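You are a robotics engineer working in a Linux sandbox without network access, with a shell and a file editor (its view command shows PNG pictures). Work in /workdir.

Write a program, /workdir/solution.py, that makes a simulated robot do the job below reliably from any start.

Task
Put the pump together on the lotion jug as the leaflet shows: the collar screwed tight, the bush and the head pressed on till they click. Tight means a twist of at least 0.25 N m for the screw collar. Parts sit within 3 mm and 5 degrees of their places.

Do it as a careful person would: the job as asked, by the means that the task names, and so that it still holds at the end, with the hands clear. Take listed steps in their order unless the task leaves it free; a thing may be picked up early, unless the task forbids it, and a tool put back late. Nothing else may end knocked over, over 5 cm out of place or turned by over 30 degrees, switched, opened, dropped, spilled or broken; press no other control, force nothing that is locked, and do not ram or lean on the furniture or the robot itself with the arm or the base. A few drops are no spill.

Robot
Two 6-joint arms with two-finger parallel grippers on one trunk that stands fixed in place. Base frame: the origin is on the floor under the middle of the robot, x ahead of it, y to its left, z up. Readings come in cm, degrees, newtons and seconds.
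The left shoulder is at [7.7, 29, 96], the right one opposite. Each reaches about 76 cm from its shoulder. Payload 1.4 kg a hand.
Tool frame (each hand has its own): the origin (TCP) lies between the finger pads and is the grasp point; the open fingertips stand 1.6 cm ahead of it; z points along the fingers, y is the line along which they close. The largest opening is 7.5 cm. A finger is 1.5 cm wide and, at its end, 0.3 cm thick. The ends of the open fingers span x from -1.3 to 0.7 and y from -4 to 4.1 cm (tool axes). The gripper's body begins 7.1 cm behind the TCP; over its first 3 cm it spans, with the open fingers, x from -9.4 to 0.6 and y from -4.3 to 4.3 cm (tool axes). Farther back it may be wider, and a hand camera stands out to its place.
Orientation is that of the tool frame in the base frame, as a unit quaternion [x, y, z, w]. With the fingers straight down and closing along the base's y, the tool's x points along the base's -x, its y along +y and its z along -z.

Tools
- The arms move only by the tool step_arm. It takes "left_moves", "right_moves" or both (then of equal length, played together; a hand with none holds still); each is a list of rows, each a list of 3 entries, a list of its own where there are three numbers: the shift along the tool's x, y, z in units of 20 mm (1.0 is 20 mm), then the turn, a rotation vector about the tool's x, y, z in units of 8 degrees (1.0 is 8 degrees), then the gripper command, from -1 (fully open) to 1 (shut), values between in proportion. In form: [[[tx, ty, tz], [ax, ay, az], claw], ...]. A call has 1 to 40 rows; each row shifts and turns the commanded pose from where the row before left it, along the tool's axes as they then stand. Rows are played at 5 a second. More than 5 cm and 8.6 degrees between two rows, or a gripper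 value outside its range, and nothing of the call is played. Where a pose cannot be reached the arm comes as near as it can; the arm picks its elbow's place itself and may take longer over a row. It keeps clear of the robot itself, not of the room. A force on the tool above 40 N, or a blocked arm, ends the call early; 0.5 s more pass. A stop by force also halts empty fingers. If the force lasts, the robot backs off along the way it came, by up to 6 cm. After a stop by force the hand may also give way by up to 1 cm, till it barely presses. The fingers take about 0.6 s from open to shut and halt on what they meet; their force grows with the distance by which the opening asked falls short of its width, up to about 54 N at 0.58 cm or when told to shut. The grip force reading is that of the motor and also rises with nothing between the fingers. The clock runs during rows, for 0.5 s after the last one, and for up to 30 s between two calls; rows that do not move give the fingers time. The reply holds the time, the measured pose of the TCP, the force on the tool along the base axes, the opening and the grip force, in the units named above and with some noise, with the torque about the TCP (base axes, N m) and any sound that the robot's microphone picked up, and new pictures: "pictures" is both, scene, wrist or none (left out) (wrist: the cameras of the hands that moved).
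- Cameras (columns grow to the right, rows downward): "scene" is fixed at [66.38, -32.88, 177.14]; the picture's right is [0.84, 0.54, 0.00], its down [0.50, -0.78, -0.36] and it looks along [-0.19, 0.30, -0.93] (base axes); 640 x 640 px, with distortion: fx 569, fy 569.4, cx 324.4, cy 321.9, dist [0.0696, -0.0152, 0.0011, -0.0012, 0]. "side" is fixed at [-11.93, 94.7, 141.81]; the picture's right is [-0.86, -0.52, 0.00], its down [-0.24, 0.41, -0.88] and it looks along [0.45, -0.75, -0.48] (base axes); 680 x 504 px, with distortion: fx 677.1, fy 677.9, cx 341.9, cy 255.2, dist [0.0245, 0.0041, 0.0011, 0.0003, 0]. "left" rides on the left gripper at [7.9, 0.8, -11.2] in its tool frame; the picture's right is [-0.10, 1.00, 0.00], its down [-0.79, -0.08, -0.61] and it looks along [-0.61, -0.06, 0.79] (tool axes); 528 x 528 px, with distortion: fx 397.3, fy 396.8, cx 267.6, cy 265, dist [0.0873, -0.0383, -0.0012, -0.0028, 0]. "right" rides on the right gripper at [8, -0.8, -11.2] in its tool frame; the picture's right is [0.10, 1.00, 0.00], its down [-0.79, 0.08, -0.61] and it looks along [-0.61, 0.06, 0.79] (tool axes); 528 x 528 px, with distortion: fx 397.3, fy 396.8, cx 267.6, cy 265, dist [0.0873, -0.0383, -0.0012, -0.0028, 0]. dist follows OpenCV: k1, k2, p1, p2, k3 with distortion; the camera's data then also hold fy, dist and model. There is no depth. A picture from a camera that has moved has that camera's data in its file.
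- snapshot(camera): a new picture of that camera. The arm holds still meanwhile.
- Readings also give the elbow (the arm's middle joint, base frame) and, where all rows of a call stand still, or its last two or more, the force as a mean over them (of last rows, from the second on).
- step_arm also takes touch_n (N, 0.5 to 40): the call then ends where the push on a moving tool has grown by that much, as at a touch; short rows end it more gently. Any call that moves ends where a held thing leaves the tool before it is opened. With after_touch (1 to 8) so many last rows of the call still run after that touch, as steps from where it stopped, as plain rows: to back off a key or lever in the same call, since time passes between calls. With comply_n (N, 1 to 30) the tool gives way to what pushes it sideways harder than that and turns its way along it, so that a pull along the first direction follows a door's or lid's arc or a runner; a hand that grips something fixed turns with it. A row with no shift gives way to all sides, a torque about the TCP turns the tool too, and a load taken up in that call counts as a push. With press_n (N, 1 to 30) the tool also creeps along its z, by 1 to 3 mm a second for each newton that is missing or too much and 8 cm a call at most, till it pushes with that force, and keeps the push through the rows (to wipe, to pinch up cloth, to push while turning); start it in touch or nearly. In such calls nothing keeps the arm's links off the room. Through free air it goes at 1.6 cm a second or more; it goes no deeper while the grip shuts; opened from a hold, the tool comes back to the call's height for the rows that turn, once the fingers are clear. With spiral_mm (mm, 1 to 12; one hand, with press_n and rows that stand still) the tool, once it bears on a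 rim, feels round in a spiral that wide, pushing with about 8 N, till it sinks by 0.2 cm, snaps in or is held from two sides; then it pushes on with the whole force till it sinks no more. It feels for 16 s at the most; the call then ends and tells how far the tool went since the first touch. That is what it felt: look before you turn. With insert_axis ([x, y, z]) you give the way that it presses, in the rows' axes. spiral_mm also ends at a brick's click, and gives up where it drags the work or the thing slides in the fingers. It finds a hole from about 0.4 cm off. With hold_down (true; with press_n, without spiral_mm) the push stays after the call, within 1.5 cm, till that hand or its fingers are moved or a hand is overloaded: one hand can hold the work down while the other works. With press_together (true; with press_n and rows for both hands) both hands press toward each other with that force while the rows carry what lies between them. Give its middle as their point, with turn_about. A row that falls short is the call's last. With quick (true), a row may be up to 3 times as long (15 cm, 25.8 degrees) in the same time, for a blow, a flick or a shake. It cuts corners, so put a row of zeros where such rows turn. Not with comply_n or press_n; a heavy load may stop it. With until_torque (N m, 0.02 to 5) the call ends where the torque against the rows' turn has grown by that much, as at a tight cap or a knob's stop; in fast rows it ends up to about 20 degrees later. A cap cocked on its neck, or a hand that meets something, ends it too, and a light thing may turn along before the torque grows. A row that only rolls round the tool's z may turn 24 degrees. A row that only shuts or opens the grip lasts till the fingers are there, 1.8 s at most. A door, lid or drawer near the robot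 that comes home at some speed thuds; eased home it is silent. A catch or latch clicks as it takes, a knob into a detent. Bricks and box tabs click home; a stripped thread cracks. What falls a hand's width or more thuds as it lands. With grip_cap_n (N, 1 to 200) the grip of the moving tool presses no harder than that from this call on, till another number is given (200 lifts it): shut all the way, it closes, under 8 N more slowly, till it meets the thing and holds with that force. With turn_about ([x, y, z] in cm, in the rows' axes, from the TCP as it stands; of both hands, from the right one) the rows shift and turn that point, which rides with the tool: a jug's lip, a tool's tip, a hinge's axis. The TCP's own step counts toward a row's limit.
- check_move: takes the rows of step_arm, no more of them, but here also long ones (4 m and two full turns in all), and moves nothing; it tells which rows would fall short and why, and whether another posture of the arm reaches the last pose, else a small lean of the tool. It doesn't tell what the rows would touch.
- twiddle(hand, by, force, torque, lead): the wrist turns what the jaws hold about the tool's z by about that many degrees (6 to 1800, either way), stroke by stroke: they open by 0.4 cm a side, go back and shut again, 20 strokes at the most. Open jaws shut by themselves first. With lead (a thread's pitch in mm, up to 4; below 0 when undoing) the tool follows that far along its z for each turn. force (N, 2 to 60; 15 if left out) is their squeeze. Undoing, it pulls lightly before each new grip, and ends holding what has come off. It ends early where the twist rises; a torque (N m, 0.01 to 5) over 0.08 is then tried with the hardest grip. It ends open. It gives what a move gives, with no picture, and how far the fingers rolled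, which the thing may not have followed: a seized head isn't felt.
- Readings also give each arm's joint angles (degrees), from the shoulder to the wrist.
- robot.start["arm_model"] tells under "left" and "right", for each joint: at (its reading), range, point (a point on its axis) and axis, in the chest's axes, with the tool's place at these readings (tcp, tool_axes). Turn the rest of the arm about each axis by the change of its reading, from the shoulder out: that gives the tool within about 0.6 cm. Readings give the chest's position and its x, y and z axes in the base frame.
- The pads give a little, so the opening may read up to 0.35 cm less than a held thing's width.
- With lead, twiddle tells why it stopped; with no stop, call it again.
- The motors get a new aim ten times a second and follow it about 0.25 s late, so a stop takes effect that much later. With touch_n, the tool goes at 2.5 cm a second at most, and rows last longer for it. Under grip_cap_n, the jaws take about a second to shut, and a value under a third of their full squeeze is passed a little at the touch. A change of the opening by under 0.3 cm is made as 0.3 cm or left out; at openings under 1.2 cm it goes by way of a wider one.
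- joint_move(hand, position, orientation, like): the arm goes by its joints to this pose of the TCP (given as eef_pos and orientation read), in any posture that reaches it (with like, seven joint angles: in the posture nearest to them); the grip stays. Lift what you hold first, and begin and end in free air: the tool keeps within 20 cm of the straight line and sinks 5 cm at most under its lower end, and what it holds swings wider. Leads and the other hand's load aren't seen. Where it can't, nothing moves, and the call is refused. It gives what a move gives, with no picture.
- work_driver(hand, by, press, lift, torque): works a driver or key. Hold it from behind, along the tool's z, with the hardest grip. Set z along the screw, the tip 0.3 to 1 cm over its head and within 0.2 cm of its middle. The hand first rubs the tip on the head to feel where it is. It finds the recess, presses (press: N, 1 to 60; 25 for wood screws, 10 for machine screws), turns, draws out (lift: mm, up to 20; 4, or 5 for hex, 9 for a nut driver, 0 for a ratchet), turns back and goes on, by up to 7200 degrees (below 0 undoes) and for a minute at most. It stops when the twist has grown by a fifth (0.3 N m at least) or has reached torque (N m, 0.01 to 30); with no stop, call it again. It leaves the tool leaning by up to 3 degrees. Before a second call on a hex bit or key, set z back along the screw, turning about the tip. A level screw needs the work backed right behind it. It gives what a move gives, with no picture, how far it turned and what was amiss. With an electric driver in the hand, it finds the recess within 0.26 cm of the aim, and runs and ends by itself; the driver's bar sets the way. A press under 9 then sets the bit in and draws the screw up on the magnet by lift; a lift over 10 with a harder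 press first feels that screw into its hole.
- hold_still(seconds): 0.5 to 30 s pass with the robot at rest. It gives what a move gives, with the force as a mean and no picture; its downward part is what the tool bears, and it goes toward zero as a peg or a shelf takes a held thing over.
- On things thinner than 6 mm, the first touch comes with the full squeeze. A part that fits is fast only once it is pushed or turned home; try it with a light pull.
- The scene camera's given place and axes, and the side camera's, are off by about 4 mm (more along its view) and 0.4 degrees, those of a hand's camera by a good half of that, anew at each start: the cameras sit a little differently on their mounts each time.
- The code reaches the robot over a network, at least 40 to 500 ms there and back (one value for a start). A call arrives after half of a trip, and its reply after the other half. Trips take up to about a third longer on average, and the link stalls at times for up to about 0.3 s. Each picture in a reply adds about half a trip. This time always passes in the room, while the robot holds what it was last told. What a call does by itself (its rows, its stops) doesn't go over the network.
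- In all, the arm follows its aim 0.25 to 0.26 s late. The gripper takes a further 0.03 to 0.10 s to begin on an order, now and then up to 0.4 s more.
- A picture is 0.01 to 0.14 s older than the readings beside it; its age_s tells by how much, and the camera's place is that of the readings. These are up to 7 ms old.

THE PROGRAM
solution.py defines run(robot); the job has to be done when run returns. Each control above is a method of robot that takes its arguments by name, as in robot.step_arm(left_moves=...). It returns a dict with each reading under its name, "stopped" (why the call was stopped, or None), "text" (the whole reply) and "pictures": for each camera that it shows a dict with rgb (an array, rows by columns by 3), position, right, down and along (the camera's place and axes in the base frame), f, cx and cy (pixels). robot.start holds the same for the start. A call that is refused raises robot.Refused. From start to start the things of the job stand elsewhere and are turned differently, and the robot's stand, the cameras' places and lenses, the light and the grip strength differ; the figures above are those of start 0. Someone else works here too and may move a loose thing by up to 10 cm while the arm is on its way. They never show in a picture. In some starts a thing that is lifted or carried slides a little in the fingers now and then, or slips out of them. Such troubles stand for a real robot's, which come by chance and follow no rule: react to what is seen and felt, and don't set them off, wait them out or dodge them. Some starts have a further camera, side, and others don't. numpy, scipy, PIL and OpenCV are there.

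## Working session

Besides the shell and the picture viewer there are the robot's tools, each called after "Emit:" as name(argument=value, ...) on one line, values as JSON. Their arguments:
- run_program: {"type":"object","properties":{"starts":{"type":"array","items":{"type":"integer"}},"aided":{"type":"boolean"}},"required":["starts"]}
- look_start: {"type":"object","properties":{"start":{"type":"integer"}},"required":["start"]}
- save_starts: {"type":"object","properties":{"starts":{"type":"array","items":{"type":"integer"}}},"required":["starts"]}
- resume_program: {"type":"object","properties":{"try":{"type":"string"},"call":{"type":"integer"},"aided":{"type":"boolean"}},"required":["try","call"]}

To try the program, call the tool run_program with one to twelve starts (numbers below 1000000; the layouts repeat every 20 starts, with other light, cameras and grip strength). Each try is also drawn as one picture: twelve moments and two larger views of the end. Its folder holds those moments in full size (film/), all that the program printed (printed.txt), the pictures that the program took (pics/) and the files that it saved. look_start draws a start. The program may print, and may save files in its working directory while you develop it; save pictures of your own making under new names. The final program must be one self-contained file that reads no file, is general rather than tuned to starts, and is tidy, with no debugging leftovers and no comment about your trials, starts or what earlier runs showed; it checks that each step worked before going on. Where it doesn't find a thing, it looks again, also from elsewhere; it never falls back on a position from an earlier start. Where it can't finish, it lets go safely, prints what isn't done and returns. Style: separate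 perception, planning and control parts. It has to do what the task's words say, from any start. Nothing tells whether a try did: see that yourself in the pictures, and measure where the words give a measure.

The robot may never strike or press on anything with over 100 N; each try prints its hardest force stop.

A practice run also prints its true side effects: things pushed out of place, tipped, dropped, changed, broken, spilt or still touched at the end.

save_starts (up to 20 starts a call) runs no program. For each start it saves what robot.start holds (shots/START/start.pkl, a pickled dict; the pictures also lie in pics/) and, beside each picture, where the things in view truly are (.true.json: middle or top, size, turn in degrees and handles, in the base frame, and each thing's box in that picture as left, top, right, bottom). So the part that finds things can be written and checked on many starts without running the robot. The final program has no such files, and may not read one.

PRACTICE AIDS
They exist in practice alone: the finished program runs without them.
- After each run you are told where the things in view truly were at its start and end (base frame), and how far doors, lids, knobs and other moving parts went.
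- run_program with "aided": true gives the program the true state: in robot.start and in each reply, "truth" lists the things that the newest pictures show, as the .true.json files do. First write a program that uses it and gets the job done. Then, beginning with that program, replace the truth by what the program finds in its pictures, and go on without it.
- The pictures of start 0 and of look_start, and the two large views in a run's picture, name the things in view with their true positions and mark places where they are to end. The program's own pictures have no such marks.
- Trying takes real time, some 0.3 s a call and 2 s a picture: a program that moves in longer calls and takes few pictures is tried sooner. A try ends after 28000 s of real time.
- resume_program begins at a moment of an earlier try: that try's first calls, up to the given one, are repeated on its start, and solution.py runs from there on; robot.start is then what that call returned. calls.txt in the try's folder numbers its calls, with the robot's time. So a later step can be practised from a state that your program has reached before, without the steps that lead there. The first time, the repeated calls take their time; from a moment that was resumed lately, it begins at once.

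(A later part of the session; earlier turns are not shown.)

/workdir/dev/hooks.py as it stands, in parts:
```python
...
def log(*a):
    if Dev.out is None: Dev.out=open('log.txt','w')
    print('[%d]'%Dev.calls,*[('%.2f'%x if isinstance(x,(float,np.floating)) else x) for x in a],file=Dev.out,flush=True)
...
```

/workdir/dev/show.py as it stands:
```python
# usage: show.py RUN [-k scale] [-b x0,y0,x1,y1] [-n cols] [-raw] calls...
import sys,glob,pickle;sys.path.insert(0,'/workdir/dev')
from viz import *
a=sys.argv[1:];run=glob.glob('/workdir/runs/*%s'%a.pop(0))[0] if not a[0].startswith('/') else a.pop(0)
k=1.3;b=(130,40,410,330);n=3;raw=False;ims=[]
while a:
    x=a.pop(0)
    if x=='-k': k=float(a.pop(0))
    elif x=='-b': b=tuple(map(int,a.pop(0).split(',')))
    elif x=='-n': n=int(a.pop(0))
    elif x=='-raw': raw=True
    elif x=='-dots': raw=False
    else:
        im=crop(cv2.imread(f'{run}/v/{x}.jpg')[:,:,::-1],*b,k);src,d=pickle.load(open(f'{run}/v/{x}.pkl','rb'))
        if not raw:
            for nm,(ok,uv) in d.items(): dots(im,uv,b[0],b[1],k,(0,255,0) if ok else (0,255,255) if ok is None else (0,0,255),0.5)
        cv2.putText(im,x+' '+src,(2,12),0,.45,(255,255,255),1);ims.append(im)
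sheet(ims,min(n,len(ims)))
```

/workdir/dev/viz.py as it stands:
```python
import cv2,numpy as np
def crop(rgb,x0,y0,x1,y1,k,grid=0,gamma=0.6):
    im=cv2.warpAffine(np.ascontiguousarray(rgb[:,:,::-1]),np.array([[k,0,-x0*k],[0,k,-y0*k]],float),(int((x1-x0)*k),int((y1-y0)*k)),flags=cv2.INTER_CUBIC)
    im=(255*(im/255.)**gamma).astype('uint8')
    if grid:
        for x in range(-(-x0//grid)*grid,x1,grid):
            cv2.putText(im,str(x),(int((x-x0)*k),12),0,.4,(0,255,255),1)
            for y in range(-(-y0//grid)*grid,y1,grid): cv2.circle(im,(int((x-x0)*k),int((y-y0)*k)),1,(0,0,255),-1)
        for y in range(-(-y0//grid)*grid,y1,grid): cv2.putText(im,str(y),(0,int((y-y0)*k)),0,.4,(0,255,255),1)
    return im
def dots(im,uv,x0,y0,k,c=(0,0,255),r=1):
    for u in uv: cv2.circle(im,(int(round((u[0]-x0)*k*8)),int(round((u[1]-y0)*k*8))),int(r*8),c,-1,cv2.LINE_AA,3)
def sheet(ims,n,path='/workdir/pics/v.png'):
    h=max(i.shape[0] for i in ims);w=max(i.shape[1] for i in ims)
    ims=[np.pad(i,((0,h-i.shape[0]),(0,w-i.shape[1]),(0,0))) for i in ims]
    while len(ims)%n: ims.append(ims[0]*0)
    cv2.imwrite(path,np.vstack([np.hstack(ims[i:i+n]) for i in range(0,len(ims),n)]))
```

Emit:
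run_program(starts=[6,0,1,4], aided=true)

```text
start 6: the program ran to its end; ended at 576 s after 239 calls; force stops 0; side effects: none; picture: runs/020_start6/film.png
truly, at the start (base frame, cm): neck gasket middle [36.0, 24.0, 75.7], turned -97.0 degrees; pump barrel middle [44.1, 28.6, 76.5], turned 105.0 degrees; steel ball middle [54.5, 27.8, 75.5], turned 71.0 degrees; pump spring middle [36.0, 29.4, 77.0], turned -79.0 degrees; pump piston middle [52.3, 18.9, 78.3], turned -106.0 degrees; blue ball middle [37.2, -40.5, 75.4], turned -159.0 degrees; lock clip middle [46.2, -31.6, 75.8], turned 147.0 degrees; guide bush middle [40.6, -20.0, 75.3], turned 119.0 degrees; screw collar middle [50.0, -19.8, 75.8], turned -69.0 degrees; pump head middle [54.7, -28.1, 76.2], turned -88.0 degrees; lotion jug middle [42.5, -3.0, 80.9], turned -90.0 degrees; jug holder middle [42.5, -3.0, 75.5], turned -90.0 degrees; parts board middle [48.3, -33.3, 75.0], turned -86.0 degrees; parts board middle [43.8, 30.1, 76.1], turned -97.0 degrees
truly, at the end (base frame, cm): neck gasket middle [42.8, -3.2, 86.8], turned 137.0 degrees; pump barrel middle [35.6, 12.7, 80.0], turned 82.0 degrees; steel ball middle [54.5, 27.8, 75.5], turned 71.0 degrees; pump spring middle [36.0, 29.5, 77.0], turned -79.0 degrees; pump piston middle [52.3, 18.9, 78.3], turned -106.0 degrees; blue ball middle [37.2, -40.5, 75.4], turned -159.0 degrees; lock clip middle [46.2, -31.6, 75.8], turned 147.0 degrees; guide bush middle [40.6, -20.0, 75.3], turned 119.0 degrees; screw collar middle [50.0, -19.8, 75.8], turned -69.0 degrees; pump head middle [54.7, -28.1, 76.2], turned -88.0 degrees; parts board middle [43.8, 30.1, 76.1], turned -97.0 degrees; parts board middle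 [48.3, -33.3, 75.0], turned -86.0 degrees
barrel: the barrel met something on its way down
barrel: the barrel gave way in the fingers
barrel: the barrel is not in the fingers as it was
barrel: a pose is out of reach
barrel: a pose is out of reach
barrel: a pose is out of reach
barrel: a pose is out of reach
barrel: a pose is out of reach
barrel: a pose is out of reach
barrel: the fingers did not shut on the barrel

start 0: the program ran to its end; ended at 1419 s after 665 calls; force stops 0; side effects: none; picture: runs/020_start0/film.png
truly, at the start (base frame, cm): neck gasket middle [40.5, 14.1, 75.7], turned -87.0 degrees; pump barrel middle [53.3, 12.4, 76.5], turned 94.0 degrees; steel ball middle [49.6, 34.1, 75.5], turned -85.0 degrees; pump spring middle [34.6, 32.7, 77.0], turned -92.0 degrees; pump piston middle [44.9, 29.1, 78.3], turned 63.0 degrees; blue ball middle [36.7, -37.3, 75.4], turned -35.0 degrees; lock clip middle [62.8, -36.6, 75.0], turned 19.0 degrees; guide bush middle [47.0, -24.0, 75.7], turned 98.0 degrees; screw collar middle [53.6, -18.5, 75.9], turned 55.0 degrees; pump head middle [43.3, -40.1, 76.2], turned -123.0 degrees; parts board middle [47.0, 21.5, 76.1], turned -87.0 degrees; lotion jug middle [47.5, -3.0, 80.9], turned -90.0 degrees; jug holder middle [47.5, -3.0, 75.5], turned -90.0 degrees; parts board middle [45.4, -29.6, 75.0], turned -83.0 degrees
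truly, at the end (base frame, cm): neck gasket middle [47.5, -3.0, 86.7], turned -70.0 degrees; pump barrel middle [47.5, -2.9, 82.1], turned 112.0 degrees; steel ball middle [47.5, -2.9, 81.2], turned -144.0 degrees; pump spring middle [47.6, -2.9, 83.4], turned -143.0 degrees; pump piston middle [47.5, -2.9, 89.1], turned 15.0 degrees; blue ball middle [47.4, -2.9, 91.8], turned 14.0 degrees; lock clip middle [48.3, -3.1, 90.2], turned -104.0 degrees; guide bush middle [47.5, -2.9, 88.3], turned 114.0 degrees; screw collar middle [47.5, -3.0, 86.3], turned -115.0 degrees; pump head middle [37.4, 37.2, 75.4], turned 49.0 degrees; parts board middle [45.4, -29.6, 75.0], turned -83.0 degrees; parts board middle [47.0, 21.5, 76.1], turned -87.0 degrees
gasket: a pose is out of reach
gasket: a pose is out of reach
barrel: stopped in row 4 (left hand): the held thing left the tool; the commanded pose is now the measured one
clip: the clip met something on its way down
head: the head does not lie as it seemed to
head: the head does not lie as it seemed to
head: the head does not lie as it seemed to
head: the head does not lie as it seemed to
head: the head does not lie as it seemed to
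head: the head does not lie as it seemed to

start 1: the program ran to its end; ended at 714 s after 388 calls; force stops 0; side effects: none; picture: runs/020_start1/film.png
truly, at the start (base frame, cm): neck gasket middle [45.5, 12.4, 75.7], turned -81.0 degrees; pump barrel middle [38.0, 27.2, 76.5], turned 72.0 degrees; steel ball middle [51.3, 31.7, 75.5], turned -58.0 degrees; pump spring middle [58.5, 29.9, 77.0], turned 47.0 degrees; pump piston middle [51.4, 8.1, 78.3], turned 15.0 degrees; blue ball middle [56.3, -46.8, 75.4], turned -99.0 degrees; lock clip middle [55.4, -37.9, 75.8], turned 166.0 degrees; guide bush middle [56.7, -30.4, 75.7], turned 63.0 degrees; screw collar middle [62.0, -24.9, 75.8], turned -103.0 degrees; pump head middle [45.5, -39.9, 76.2], turned 84.0 degrees; parts board middle [57.1, -37.4, 75.0], turned -104.0 degrees; parts board middle [51.3, 20.4, 76.1], turned -81.0 degrees
truly, at the end (base frame, cm): neck gasket middle [52.6, -8.2, 86.8], turned -45.0 degrees; pump barrel middle [42.9, 40.3, 75.7], turned 101.0 degrees; steel ball middle [51.3, 31.7, 75.5], turned -58.0 degrees; pump spring middle [58.5, 29.9, 77.0], turned 47.0 degrees; pump piston middle [54.5, 3.6, 75.1], turned 168.0 degrees; blue ball middle [56.3, -46.8, 75.4], turned -99.0 degrees; lock clip middle [55.4, -37.9, 75.8], turned 166.0 degrees; guide bush middle [56.7, -30.4, 75.7], turned 63.0 degrees; screw collar middle [62.0, -24.9, 75.8], turned -103.0 degrees; pump head middle [45.5, -39.9, 76.2], turned 84.0 degrees; parts board middle [57.1, -37.4, 75.0], turned -104.0 degrees; parts board middle [51.3, 20.4, 76.1], turned -81.0 degrees
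barrel: the barrel gave way in the fingers
barrel: the barrel gave way in the fingers
barrel: the barrel does not line up
barrel: the barrel gave way in the fingers
barrel: the barrel met something on its way down
barrel: the barrel gave way in the fingers
barrel: the barrel gave way in the fingers
barrel: the barrel met something on its way down
barrel: the barrel met something on its way down
barrel: the barrel gave way in the fingers

start 4: the program ran to its end; ended at 1423 s after 686 calls; force stops 0; side effects: none; picture: runs/020_start4/film.png
truly, at the start (base frame, cm): neck gasket middle [39.4, 22.2, 75.7], turned -101.0 degrees; pump barrel middle [60.7, 30.1, 76.4], turned -57.0 degrees; steel ball middle [34.6, 25.7, 75.5], turned 74.0 degrees; pump spring middle [40.6, 27.6, 77.0], turned -95.0 degrees; pump piston middle [46.0, 25.6, 78.3], turned 149.0 degrees; blue ball middle [39.8, -36.9, 75.4], turned -20.0 degrees; lock clip middle [48.3, -31.1, 75.8], turned -72.0 degrees; guide bush middle [54.6, -18.5, 75.7], turned 126.0 degrees; screw collar middle [61.5, -17.9, 75.6], turned 179.0 degrees; pump head middle [58.1, -34.6, 76.2], turned 42.0 degrees; parts board middle [48.7, -31.1, 75.0], turned -87.0 degrees; parts board middle [47.5, 27.8, 76.1], turned -101.0 degrees
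truly, at the end (base frame, cm): pump barrel middle [47.5, 2.1, 82.1], turned -18.0 degrees; pump piston middle [47.4, 2.0, 89.1], turned -147.0 degrees; lock clip middle [48.2, 2.0, 90.2], turned -92.0 degrees; guide bush middle [47.5, 2.1, 88.3], turned 152.0 degrees; screw collar middle [47.5, 2.0, 86.3], turned -24.0 degrees; pump head middle [47.6, -0.3, 92.8], turned 1.0 degrees; parts board middle [48.7, -31.1, 75.0], turned -87.0 degrees; parts board middle [47.5, 27.8, 76.1], turned -100.0 degrees
barrel: the barrel met something on its way down
```

```bash
cd /workdir; cat > dev/lg.sh <<'EOF'
#!/bin/bash
# lg.sh RUN [from] [to] [-a]
f=$(ls -d /workdir/runs/*$1)/log.txt
awk -v a=${2:-0} -v b=${3:-99999} '{ if (match($0,/^\[[0-9]+\]/)) n=substr($0,2,RLENGTH-2)+0; if (n>=a && n<=b) print }' $f | if [ "$4" == "-a" ]; then cat; else grep -v "  look\|CHECKPOINT\|  move"; fi | cut -c1-${W:-170}
EOF
chmod +x dev/lg.sh; dev/lg.sh 020_start4 | grep -v "  found\|TRUTH.*@ [0-9][0-9] "
```

```text
[17] KNOWN ['gasket', 'barrel', 'steel ball', 'spring', 'piston', 'bush', 'collar', 'blue ball', 'clip', 'head']
[17] gasket OnJug l 1.4 -100/20>-29/20 h0.6 w0.6
[25] grasp error [ 0.12 -0.    0.08 -0.09 -0.14  0.14]
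[26] opening 0.62 0.60
[28] gasket OnJug l 1.0 ->-39/20 h0.7 w0.7
[37] miss [ 0.19 -0.17  0.  ] turn 0.68 height -0.13
[41] miss [ 0.06 -0.01  0.  ] turn 0.15 height -0.29
[45]   on jug gasket True ['0.91/320 0.90/320', '0.88/249 0.88/263']
[45] rests gasket height 0.02 miss [ 0.1  -0.05  0.  ] turn 0.22
[45] barrel OnJug l 2.4 33/44>81/40 h4.0 w3.2
[54] grasp error [-0.16 -0.05 -0.1   0.05  0.31  0.13]
[55] opening 3.12 3.20
[57] barrel OnJug l 1.4 ->81/39 h4.0 w3.2
[66] miss [-0.07 -0.03  0.  ] turn 0.30 height -0.42
[67] STOPPED stopped in row 11 (left hand): the force on the tool changed by as much as was asked; the commanded pose now lies on the row's line, as far along as the tool
[67] SETBACK barrel the barrel met something on its way down
[70] barrel OnJug l 1.4 ->81/39 h4.0 w3.2
[78] miss [0.01 0.15 0.  ] turn 0.93 height -0.05
[80] down 0.00 [-0.01  0.11  0.  ] 0.03
[84]   on jug barrel True ['0.80/320 0.78/320 0.77/320 0.49/317 0.51/319 0.48/320 0.41/320 0.29/320 0.25/320 0.29/320', '0.83/284 0.81/282 0.81/285 0.81/285 0.13/290 0.11
[84] rests barrel height 0.01 miss [ 0.1  -0.07  0.  ] turn 0.28
[84] steel ball OnJug l 0.3 -10/0>-30/20 h7.9 w1.4
[93] grasp error [-0.16 -0.01  0.02 -0.17 -0.08 -0.22]
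[94] opening 1.30 1.40
[96] steel ball OnJug l 0.0 ->-30/20 h7.9 w1.4
[105] miss [ 0.02 -0.07  0.  ] turn 0.00 height -0.26
[109]   on jug steel ball False ['0.00/0', '0.00/0']
[109] rests steel ball height -0.00 miss [-0.  0.  0.] turn 0.00
[109]    TRUTH steel ball [47.4, 2.1, 81.2] tilt 15 yaw 54.00 @ 109 belief-true [0.47 0.31 0.  ]
[109] spring OnJug l 0.4 -3/20>-30/20 h4.8 w2.5
[118] grasp error [ 0.11 -0.11  0.04  0.07 -0.34 -0.16]
[119] opening 2.42 2.50
[121] spring OnJug l 0.3 ->-33/20 h5.3 w2.5
[130] miss [ 0.35 -0.16  0.  ] turn 3.72 height -0.58
[134] miss [0.11 0.01 0.  ] turn 0.37 height 0.03
[136] down 0.00 [ 0.04 -0.02  0.  ] -0.22
[140]   on jug spring True ['0.75/29 0.43/28 0.53/27 0.23/82 0.18/118 0.17/175 0.26/303 0.22/308 0.24/320 0.20/320 0.16/320 0.11/320', '0.00/0 0.00/0 0.00/0 0.00/0 0.21/1
[140] rests spring height 0.00 miss [0. 0. 0.] turn 0.00
[140]    TRUTH spring [47.4, 2.2, 83.4] tilt 0 yaw -130.00 @ 140 belief-true [0.49 0.2  0.  ]
[140] piston OnJug l 0.1 -10/20>-30/20 h0.2 w1.8
[149] grasp error [ 0.05 -0.09  0.06  0.05 -0.06 -0.46]
[150] opening 1.69 1.80
[152] piston OnJug l 0.0 ->-29/21 h0.2 w1.8
[161] miss [-0.27  0.04  0.  ] turn 0.36 height 0.05
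[165] miss [ 0.02 -0.08  0.  ] turn 0.39 height -0.11
[167] down 0.00 [0.01 0.   0.  ] -0.14
[171]   on jug piston True ['0.72/197 0.71/198', '0.73/136 0.73/136']
[171] rests piston height 0.02 miss [0.03 0.   0.  ] turn 0.25
[171]    TRUTH piston [47.4, 2.2, 89.2] tilt 0 yaw 129.00 @ 171 belief-true [ 0.47  0.24 -0.07]
[171] bush OnJug r 0.5 10/30>40/30 h0.7 w3.2
[180] grasp error [-0.15  0.06 -0.13  0.04  0.21  0.01]
[181] opening 3.08 3.20
[183] bush OnJug r 0.0 ->40/30 h0.7 w3.2
[192] miss [ 0.1  -0.07  0.  ] turn 0.48 height -0.31
[196] miss [ 0.07 -0.    0.  ] turn 0.26 height -0.14
[198] down 0.00 [0.09 0.03 0.  ] -0.19
[202]   on jug bush True ['0.84/177 0.85/177', '0.77/268 0.77/271']
[202] rests bush height 0.12 miss [0.1  0.03 0.  ] turn 0.44
[212] press error [ 0.03 -0.02  0.11]
[214] SOUND snap
[219] pressed ['snap'] 0.04
[219]    TRUTH bush [47.4, 2.1, 88.3] tilt 0 yaw 157.00 @ 219 belief-true [0.47 0.28 0.02]
[219] collar OnJug r 0.6 40/30>40/40 h1.0 w5.4
[228] grasp error [ 0.09  0.03  0.06  0.02 -0.02  0.07]
[229] opening 5.30 5.40
[231] collar OnJug r 0.2 ->40/40 h1.0 w5.4
[240] miss [0.24 0.01 0.  ] turn 0.51 height -0.12
[244] miss [ 0.11 -0.02  0.  ] turn 0.37 height -0.13
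[246] down 0.00 [-0.1   0.04  0.  ] 0.01
[250]   on jug collar True ['0.74/271 0.73/277', '0.71/316 0.71/320']
[250] rests collar height 1.01 miss [-0.14  0.03  0.  ] turn 0.27
[261] stroke 1.00 False tilt 0.16
[268] stroke 0.95 False tilt 0.21
[276] stroke 0.87 False tilt 0.26
[283] stroke 0.76 False tilt 0.20
[291] stroke 0.68 False tilt 0.14
[299] stroke 0.59 False tilt 0.14
[307] stroke 0.49 False tilt 0.22
[314] stroke 0.41 False tilt 0.26
[321] stroke 0.33 False tilt 0.23
[329] stroke 0.23 False tilt 0.18
[337] stroke 0.14 False tilt 0.30
[344] STOPPED stopped in row 16 (left hand): the torque grew by the amount asked; the commanded pose is now the measured one
[344] stroke 0.06 True tilt 0.32
[345] twist 0.15
[346] twist 0.32
[347] twist 0.39
[348] twist 0.53
[350]    TRUTH collar [47.5, 2.0, 86.3] tilt 0 yaw -24.00 @ 350 belief-true [0.48 0.37 0.12]
[350] blue ball OnJug r 1.1 -10/0>40/30 h1.7 w1.2
[359] grasp error [-0.17  0.07 -0.12  0.03  0.33  0.05]
[360] opening 1.08 1.20
[362] blue ball OnJug r 0.3 ->40/30 h1.6 w1.2
[371] miss [0.13 0.14 0.  ] turn 0.00 height -0.15
[375] miss [0.12 0.14 0.  ] turn 0.00 height -0.11
[379] miss [-0.06 -0.09  0.  ] turn 0.00 height -0.11
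[383]   on jug blue ball True ['0.76/14', '0.76/29']
[383] rests blue ball height 0.42 miss [-0.01 -0.15  0.  ] turn 0.00
[383]    TRUTH blue ball [47.5, 2.0, 91.8] tilt 26 yaw 26.00 @ 383 belief-true [0.52 0.48 0.43]
[383] clip OnJug r 0.9 33/30>12/30 h0.1 w2.6
[391] grasp error [-0.09 -0.09 -0.   -0.29  0.   -0.27]
[392] opening 2.49 2.56
[394] clip OnJug r 0.1 ->13/30 h0.1 w2.6
[403] miss [ 0.05 -0.08  0.  ] turn 0.58 height -0.19
[407] miss [-0.12 -0.2   0.  ] turn 0.54 height 0.33
[411] miss [0.16 0.22 0.  ] turn 0.83 height -0.32
[415] miss [0.11 0.   0.  ] turn 0.47 height -0.18
[417] down 0.00 [-0.08 -0.11  0.  ] 0.05
[421]   on jug clip True ['0.82/162 0.80/159', '0.73/179 0.76/204']
[421] rests clip height 0.02 miss [ 0.02 -0.06  0.  ] turn 0.55
[421]    TRUTH clip [48.2, 2.0, 90.2] tilt 0 yaw -93.00 @ 421 belief-true [ 0.49  0.35 -0.02]
[421] head OnTable r 2.5 102/0>-22/0 h0.0 w3.8
[430] grasp error [-0.06  0.16  0.05 -0.07  0.1   0.12]
[431] opening 3.65 3.76
[433] head OnTable r 1.9 ->-22/0 h0.0 w3.8
[441] head OnJug r 0.3 23/29>12/30 h0.7 w3.8
[448] grasp error [-0.07 -0.09 -0.02  0.03  0.07 -0.14]
[449] opening 3.65 3.76
[451] head OnJug r 0.1 ->12/30 h0.7 w3.8
[460] miss [0.09 0.11 0.  ] turn 0.77 height -0.23
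[464] miss [ 0.06 -0.01  0.  ] turn 0.24 height 0.04
[466] down 0.00 [-0.02 -0.03  0.  ] 0.37
[470]   on jug head False ['0.32/275 0.29/278', '0.36/280 0.29/288']
[473]   on jug head False ['0.21/281 0.22/283 0.23/288 0.13/289 0.15/288 0.17/288 0.19/285 0.21/289 0.21/289 0.22/290 0.13/289 0.16/296']
[476]   on jug head False ['0.19/288 0.17/289 0.20/290 0.21/291 0.20/291 0.19/290 0.34/277 0.31/282 0.24/287 0.22/286 0.21/291 0.20/290']
[682] GIVE UP the head is nowhere to be seen
[686] END ['head'] real 868 cpu 187 sim 1422.60
```

View /workdir/runs/020_start4/film.png

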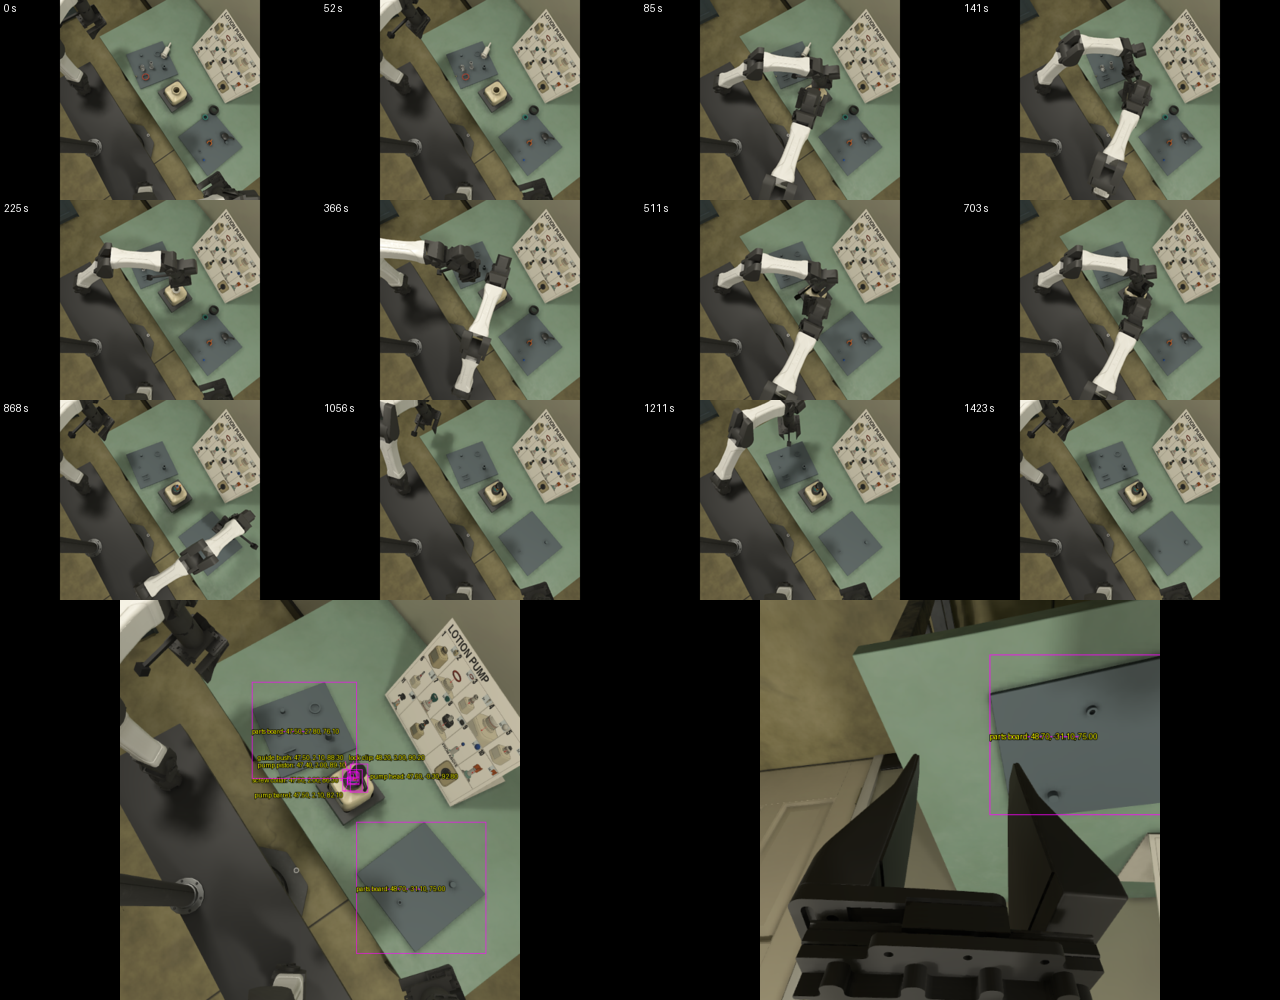

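```bash
cd /workdir; W=260 dev/lg.sh 020_start4 464 470 -a; grep "^\[46[5-8]\]" runs/020_start4/replies.txt | cut -c1-620; python dev/show.py 020_start4 -n 4 -k 1.1 -b 100,20,420,340 464 466 469 470
```

```text
[464]   look left right board 0.91/0/291, leaflet 0.98/0/103, jug 0.66/0/232, barrel? 0.61/1/69, piston 0.50/0/83, bush 0.75/0/139, collar 0.75/0/277, clip 0.74/0/179, head 0.58/2/202, head 0.61/0/198
[464] miss [ 0.06 -0.01  0.  ] turn 0.24 height 0.04
[466]   look right holder? 0.97/0/15, left board 0.86/0/297, leaflet 0.84/0/91, jug 0.76/0/169, barrel 0.87/0/87, piston? 0.70/1/34, bush 0.74/0/224, collar 0.69/0/303, clip 0.75/0/233, head 0.59/1/273, head 0.61/1/271
[466] down 0.00 [-0.02 -0.03  0.  ] 0.37
[469]   look left right board 0.93/0/291, leaflet 0.81/0/152, jug 0.67/1/231, barrel? 0.73/1/66, piston? 0.26/0/105, bush 0.76/1/139, collar 0.77/1/277, blue ball? 0.00/0/11, clip 0.80/1/182
[470]   look right holder? 1.00/0/12, left board 0.88/1/309, leaflet 0.74/0/156, jug 0.81/1/152, barrel 0.77/0/99, piston? 0.10/0/129, bush 0.69/1/185, collar 0.52/1/291, blue ball? 0.05/0/16, clip 0.57/0/196
[470]   on jug head False ['0.32/275 0.29/278', '0.36/280 0.29/288']
[470] CHECKPOINT before search head 470 real 633 cpu 111
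[465] step_arm {'right_moves': 7, 'pictures': 'none', 'touch_n': 10} time: 942.4 | left_eef_pos: [36.77, 10.21, 100.32] | left_orientation: [0.267, 0.875, -0.108, 0.389] | left_force: [0.8, -0.3, 0.4] | left_mean force: [0.52, -0.25, 0.23] | left_ft_torque: [0.02, 0.03, -0.05] | left_grip_width: 6.95 | left_grasp_force: 0.2 | left_joint angles: [33.1, -11.6, 0.0, 120.2, 23.9, 90.4, -1.1] | left_elbow: [3.2, 31.8, 121.9] | right_eef_pos: [47.81, 1.59, 94.47] | right_orientation: [-0.114, 0.962, 0.02, 0.247] | right_force: [2.8, 4.0, 3.1] | right_mean force: [3.04, 3.01, 2.66] | right_ft_torque: [0.0, 0.03, 0.03] |
[467] step_arm {'right_moves': 3, 'pictures': 'none'} time: 945.0 | left_eef_pos: [36.77, 10.21, 100.32] | left_orientation: [0.267, 0.875, -0.108, 0.389] | left_force: [0.6, -0.5, -0.2] | left_mean force: [0.6, -0.24, 0.42] | left_ft_torque: [0.0, 0.08, -0.06] | left_grip_width: 6.95 | left_grasp_force: 0.1 | left_joint angles: [33.1, -11.6, 0.0, 120.2, 23.9, 90.4, -1.1] | left_elbow: [3.2, 31.8, 121.9] | right_eef_pos: [47.78, 1.62, 94.45] | right_orientation: [-0.114, 0.962, 0.02, 0.247] | right_force: [0.8, 0.4, -0.6] | right_mean force: [0.56, 0.38, 0.19] | right_ft_torque: [-0.03, -0.03, 0.01] | right_grip_
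[468] step_arm {'right_moves': 13, 'pictures': 'none'} time: 948.2 | left_eef_pos: [36.77, 10.21, 100.32] | left_orientation: [0.267, 0.875, -0.108, 0.389] | left_force: [1.0, -0.3, 0.1] | left_mean force: [0.11, -0.27, 0.31] | left_ft_torque: [0.03, 0.04, -0.03] | left_grip_width: 6.95 | left_grasp_force: 0.2 | left_joint angles: [33.1, -11.6, 0.0, 120.2, 23.9, 90.4, -1.1] | left_elbow: [3.2, 31.8, 121.9] | right_eef_pos: [45.41, 1.21, 98.92] | right_orientation: [-0.116, 0.961, 0.021, 0.249] | right_force: [-0.4, -0.5, -2.1] | right_mean force: [0.68, -0.19, -1.65] | right_ft_torque: [0.05, 0.01, 0.06] | right_
```

View /workdir/pics/v.png

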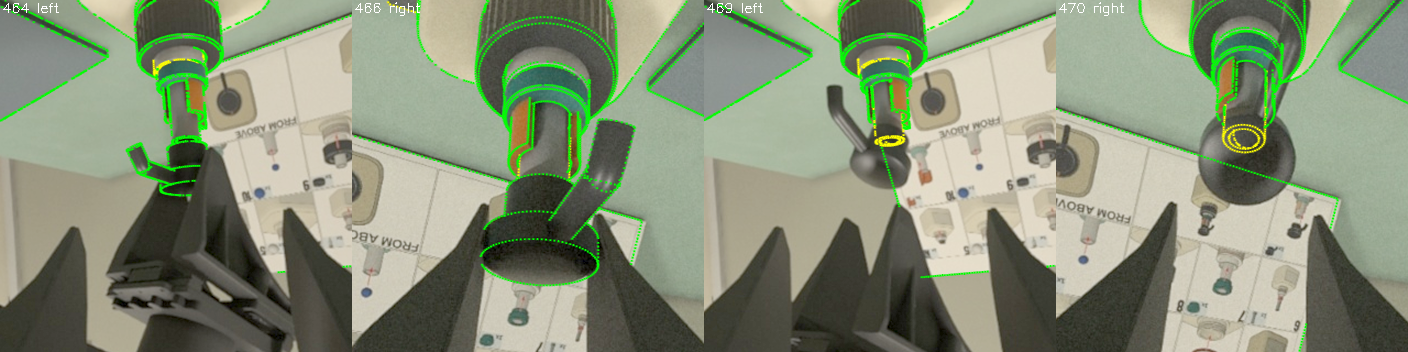

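```bash
cd /workdir; W=130 dev/lg.sh 020_start1 18 215| grep -v "  found\|TRUTH.*@ [0-9][0-9] "; echo; W=130 dev/lg.sh 020_start6 18 | grep -v "  found\|TRUTH.*@ [0-9][0-9] " | head -48
```

```text
[26] grasp error [-0.09 -0.16  0.11 -0.14 -0.   -0.11]
[27] opening 0.62 0.60
[29] gasket OnJug l 0.6 ->-40/40 h0.4 w0.7
[38] miss [-0.05  0.07  0.  ] turn 0.31 height 0.19
[42]   on jug gasket True ['0.93/320 0.93/320 0.93/320', '0.85/246 0.85/263 0.85/264']
[42] rests gasket height -0.01 miss [-0.03  0.08  0.  ] turn 0.31
[47] barrel OnJug l 2.7 -18/4>-40/80 h3.4 w3.2
[54] grasp error [-0.03  0.04  0.11  0.02 -0.1   0.18]
[55] opening 3.10 3.20
[57] barrel OnJug l 2.4 ->-41/80 h4.6 w3.2
[66] miss [0.37 0.33 0.  ] turn 0.74 height 0.07
[70] miss [0.15 0.45 0.  ] turn 0.77 height 0.28
[74] miss [-0.03 -0.01  0.  ] turn 0.41 height 0.01
[76] down 0.00 [-0.24  0.34  0.  ] 1.31
[76] SETBACK barrel the barrel gave way in the fingers
[79] barrel OnJug l 2.4 ->-39/80 h4.6 w3.2
[88] miss [ 0.07 -0.03  0.  ] turn 0.75 height 0.12
[90] down 0.00 [-0.17  0.25  0.  ] 1.07
[90] SETBACK barrel the barrel gave way in the fingers
[93] barrel OnJug l 2.3 ->-38/81 h4.0 w3.2
[102] miss [-0.21 -0.14  0.  ] turn 1.72 height 0.01
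[106] miss [0.36 0.33 0.  ] turn 1.92 height 0.12
[110] miss [-0.26 -0.09  0.  ] turn 2.98 height -0.19
[114] miss [-0.15 -0.19  0.  ] turn 6.22 height 0.07
[118] miss [-0.08  0.03  0.  ] turn 7.85 height 0.21
[118] SETBACK barrel the barrel does not line up
[122] barrel OnTable l 4.2 ->11/2 h0.0 w3.2
[131] barrel OnTable l 4.6 14/6>12/6 h0.0 w3.2
[139] grasp error [-0.32 -0.03 -0.16 -0.09  0.34  0.17]
[140] opening 3.08 3.20
[142] barrel OnJug l 2.8 ->-38/90 h4.0 w3.2
[152] miss [-0.01 -0.02  0.  ] turn 2.76 height -0.01
[157] miss [-0.21 -0.29  0.  ] turn 5.04 height 0.36
[162] miss [ 0.07 -0.04  0.  ] turn 2.06 height 0.20
[164] down 0.00 [-0.27  0.28  0.  ] 1.67
[164] SETBACK barrel the barrel gave way in the fingers
[167] barrel OnJug l 2.8 ->-39/90 h4.0 w3.2
[176] miss [-0.19 -0.17  0.  ] turn 0.45 height 0.30
[181] miss [-0.26 -0.05  0.  ] turn 2.73 height 0.06
[186] miss [-0.   -0.14  0.  ] turn 2.78 height 0.44
[187] STOPPED stopped in row 18 (left hand): the force on the tool changed by as much as was asked; the commanded pose now lies on
[187] SETBACK barrel the barrel met something on its way down
[190] barrel OnJug l 2.8 ->-39/90 h4.0 w3.2
[199] miss [-0.19 -0.07  0.  ] turn 2.85 height -0.05
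[204] miss [-0.34 -0.26  0.  ] turn 1.61 height 0.21
[209] miss [ 0.09 -0.01  0.  ] turn 1.57 height 0.37
[211] down 0.00 [-0.29  0.29  0.  ] 1.73
[211] SETBACK barrel the barrel gave way in the fingers
[214] barrel OnTable l 4.2 ->12/6 h0.0 w3.2

[25] grasp error [-0.03  0.01  0.    0.12 -0.05  0.06]
[26] opening 0.61 0.60
[28] gasket OnJug l 0.3 ->-40/20 h0.4 w0.7
[37] miss [-0.01 -0.02  0.  ] turn 0.05 height -0.02
[41]   on jug gasket True ['0.96/320 0.96/320', '0.88/273 0.88/274']
[41] rests gasket height 0.02 miss [0.01 0.   0.  ] turn 0.20
[41] barrel OnJug l 2.7 14/4>-40/80 h3.4 w3.2
[49] grasp error [-0.09  0.03 -0.01  0.06 -0.05 -0.09]
[50] opening 3.12 3.20
[52] barrel OnJug l 2.2 ->-40/80 h4.0 w3.2
[61] miss [-0.12  0.14  0.  ] turn 0.45 height -0.05
[65] miss [-0.05 -0.09  0.  ] turn 0.51 height -0.29
[66] STOPPED stopped in row 12 (left hand): the force on the tool changed by as much as was asked; the commanded pose now lies on 
[66] SETBACK barrel the barrel met something on its way down
[69] barrel OnJug l 2.2 ->-40/81 h4.0 w3.2
[77] miss [-0.04  0.09  0.  ] turn 0.42 height 0.06
[80] down 0.00 [-0.34  0.21  0.  ] 2.07
[80] SETBACK barrel the barrel gave way in the fingers
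[83] barrel OnJug l 3.2 ->-0/88 h4.0 w3.2
[91] SETBACK barrel the barrel is not in the fingers as it was
[94] barrel OnTable l 4.1 ->-132/2 h0.0 w3.2
[103] barrel OnTable r 3.7 49/4>48/4 h0.0 w3.2
[112] grasp error [ 0.09 -0.04  0.26  0.04 -0.18 -0.03]
[113] opening 3.08 3.20
[115] barrel OnTable r 4.5 ->48/4 h0.0 w3.2
[122] barrel OnJug r 2.2 49/25>150/60 h2.8 w3.2
[130] grasp error [ 0.    0.13  0.08 -0.   -0.03  0.04]
[131] opening 3.08 3.20
[133] barrel OnJug r 1.7 ->150/60 h2.8 w3.2
[138] SETBACK barrel a pose is out of reach
[140] barrel OnJug r 1.6 ->150/60 h2.8 w3.2
[145] SETBACK barrel a pose is out of reach
[147] barrel OnJug r 1.6 ->150/60 h2.8 w3.2
[152] SETBACK barrel a pose is out of reach
[154] barrel OnTable r 3.8 ->49/24 h0.0 w3.2
[162] barrel OnTable r 3.7 47/5>48/4 h0.0 w3.2
[169] grasp error [ 0.09 -0.06  0.11 -0.42 -0.23 -0.02]
[170] opening 3.10 3.20
[172] barrel OnTable r 3.7 ->48/5 h0.0 w3.2
[180] barrel OnJug r 2.1 48/44>-70/40 h4.0 w3.2
[188] grasp error [-0.16 -0.29 -0.24 -0.35  0.22  0.09]
[189] opening 3.10 3.20
[191] barrel OnJug r 1.5 ->140/40 h4.6 w3.2
[196] SETBACK barrel a pose is out of reach
[199] barrel OnJug r 1.5 ->-70/40 h4.6 w3.2
[204] SETBACK barrel a pose is out of reach
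[206] barrel OnJug r 1.5 ->140/40 h4.6 w3.2
[211] SETBACK barrel a pose is out of reach
```

```bash
cd /workdir; W=250 dev/lg.sh 020_start1 73 76 -a; grep "^\[7[25]\]" runs/020_start1/replies.txt | cut -c1-420;  python dev/show.py 020_start1 -n 3 -k 1.5 -b 120,40,420,340 73 74 76; cp pics/v.png pics/v1.png;python dev/show.py 020_start6 -n 3 -k 1.5 -b 120,40,420,340 76 77 80; python -c "
import cv2,numpy as np
cv2.imwrite('/workdir/pics/v.png',np.vstack([cv2.imread('/workdir/pics/v1.png'),cv2.imread('/workdir/pics/v.png')]))"
```

```text
[73]   look left leaflet 0.88/2/93, jug? 0.41/3/320, jug? 0.53/4/320, gasket 0.64/9/181, barrel 0.74/0/217
[74]   look right holder 0.93/0/63, left board 0.77/0/320, leaflet 0.94/1/145, jug 0.59/3/320, jug 0.58/1/320, gasket 0.80/3/200, barrel 0.57/3/320, barrel 0.59/0/320, piston 0.67/0/115
[74] miss [-0.03 -0.01  0.  ] turn 0.41 height 0.01
[76]   look left leaflet 0.87/2/81, jug? 0.35/5/320, jug? 0.43/4/320, gasket? 0.78/22/119, barrel 0.72/1/166
[76] down 0.00 [-0.24  0.34  0.  ] 1.31
[76] SETBACK barrel the barrel gave way in the fingers
[72] step_arm {'left_moves': 9, 'pictures': 'none'} time: 168.1 | left_eef_pos: [52.1, -7.41, 90.47] | left_orientation: [0.251, 0.729, -0.226, 0.595] | left_force: [-1.3, 1.0, 1.1] | left_mean force: [0.01, 0.57, 1.57] | left_ft_torque: [0.02, 0.06, -0.02] | left_grip_width: 3.1 | left_grasp_force: 29.1 | left_joint angles: [38.6, 38.3, 0.0, 109.0, -46.3, 88.8, 1.6] | left_elbow: [20.31, 18.51, 116.68] | right_eef_p
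[75] step_arm {'left_moves': 13, 'pictures': 'none', 'touch_n': 10} time: 172.4 | left_eef_pos: [52.22, -7.69, 89.53] | left_orientation: [0.247, 0.718, -0.233, 0.608] | left_force: [0.2, 0.6, 3.6] | left_mean force: [-0.21, 0.32, 3.4] | left_ft_torque: [0.04, -0.02, 0.04] | left_grip_width: 3.1 | left_grasp_force: 28.5 | left_joint angles: [38.7, 41.0, 0.0, 109.6, -51.8, 88.8, 1.7] | left_elbow: [21.1, 17.9, 115.91][ WARN:0@0.048] global loadsave.cpp:275 findDecoder imread_('/workdir/runs/020_start6/v/80.jpg'): can't open/read file: check file path/integrity
Traceback (most recent call last):
  File "/workdir/dev/show.py", line 14, in <module>
    im=crop(cv2.imread(f'{run}/v/{x}.jpg')[:,:,::-1],*b,k);src,d=pickle.load(open(f'{run}/v/{x}.pkl','rb'))
            ~~~~~~~~~~~~~~~~~~~~~~~~~~~~~~^^^^^^^^^^
TypeError: 'NoneType' object is not subscriptable
```

View /workdir/pics/v.png

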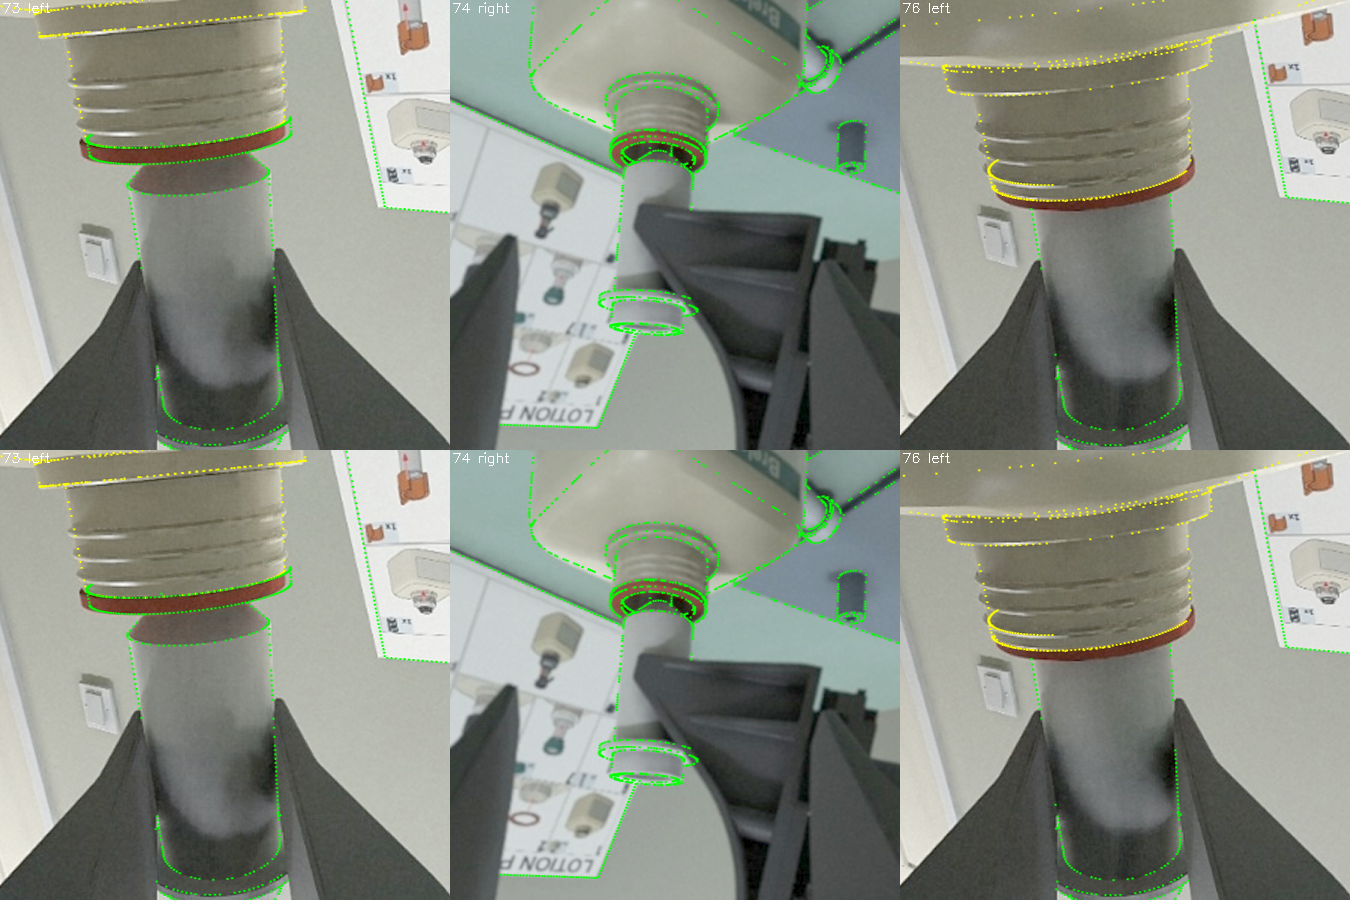

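```bash
cd /workdir; W=200 dev/lg.sh 020_start1 96 118 -a | sed 's/leaflet[^,]*,//; s/holder[^,]*,//; s/left board[^,]*,//; s/, piston.*//'; python dev/show.py 020_start1 -n 4 -k 1.1 -b 120,40,420,340 109 110 117 118
```

```text
[97]   look left  barrel 0.73/0/264
[98]   look right    jug 0.52/1/320, jug 0.52/1/320, gasket 0.78/3/265, barrel 0.68/10/312
[101]   look left  jug? 0.46/3/320, jug? 0.55/3/320, gasket 0.83/5/119, barrel? 0.76/0/206, barrel? 0.77/0/211
[102]   look right    jug 0.59/2/320, jug 0.59/1/320, gasket 0.71/4/207, barrel 0.52/1/320, barrel 0.62/1/302
[102] miss [-0.21 -0.14  0.  ] turn 1.72 height 0.01
[105]   look left  jug 0.54/3/320, jug 0.58/2/320, gasket 0.78/2/175, barrel 0.77/12/211
[106]   look right    jug 0.58/1/320, jug 0.58/1/320, gasket 0.66/2/203, barrel 0.53/2/317, barrel 0.58/2/287
[106] miss [0.36 0.33 0.  ] turn 1.92 height 0.12
[109]   look left  jug 0.48/3/320, jug 0.53/2/320, gasket 0.78/1/174, barrel 0.75/0/206
[110]   look right    jug 0.53/1/320, jug 0.54/1/320, gasket 0.72/2/205, barrel 0.44/1/320, barrel 0.62/2/305
[110] miss [-0.26 -0.09  0.  ] turn 2.98 height -0.19
[113]   look left  jug 0.60/5/320, jug 0.63/4/320, gasket 0.79/2/175, barrel? 0.77/31/216, barrel? 0.75/2/214
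[114]   look right    jug 0.55/1/320, jug 0.56/1/320, gasket 0.69/1/215, barrel 0.63/1/320
[114] miss [-0.15 -0.19  0.  ] turn 6.22 height 0.07
[117]   look left  jug 0.58/6/320, jug 0.60/3/320, gasket 0.85/1/130, barrel? 0.11/7/204, barrel? 0.76/7/223
[118]   look right    jug 0.52/1/320, jug 0.54/1/320, gasket 0.59/0/214, barrel 0.60/1/320
[118] miss [-0.08  0.03  0.  ] turn 7.85 height 0.21
[118] SETBACK barrel the barrel does not line up
```

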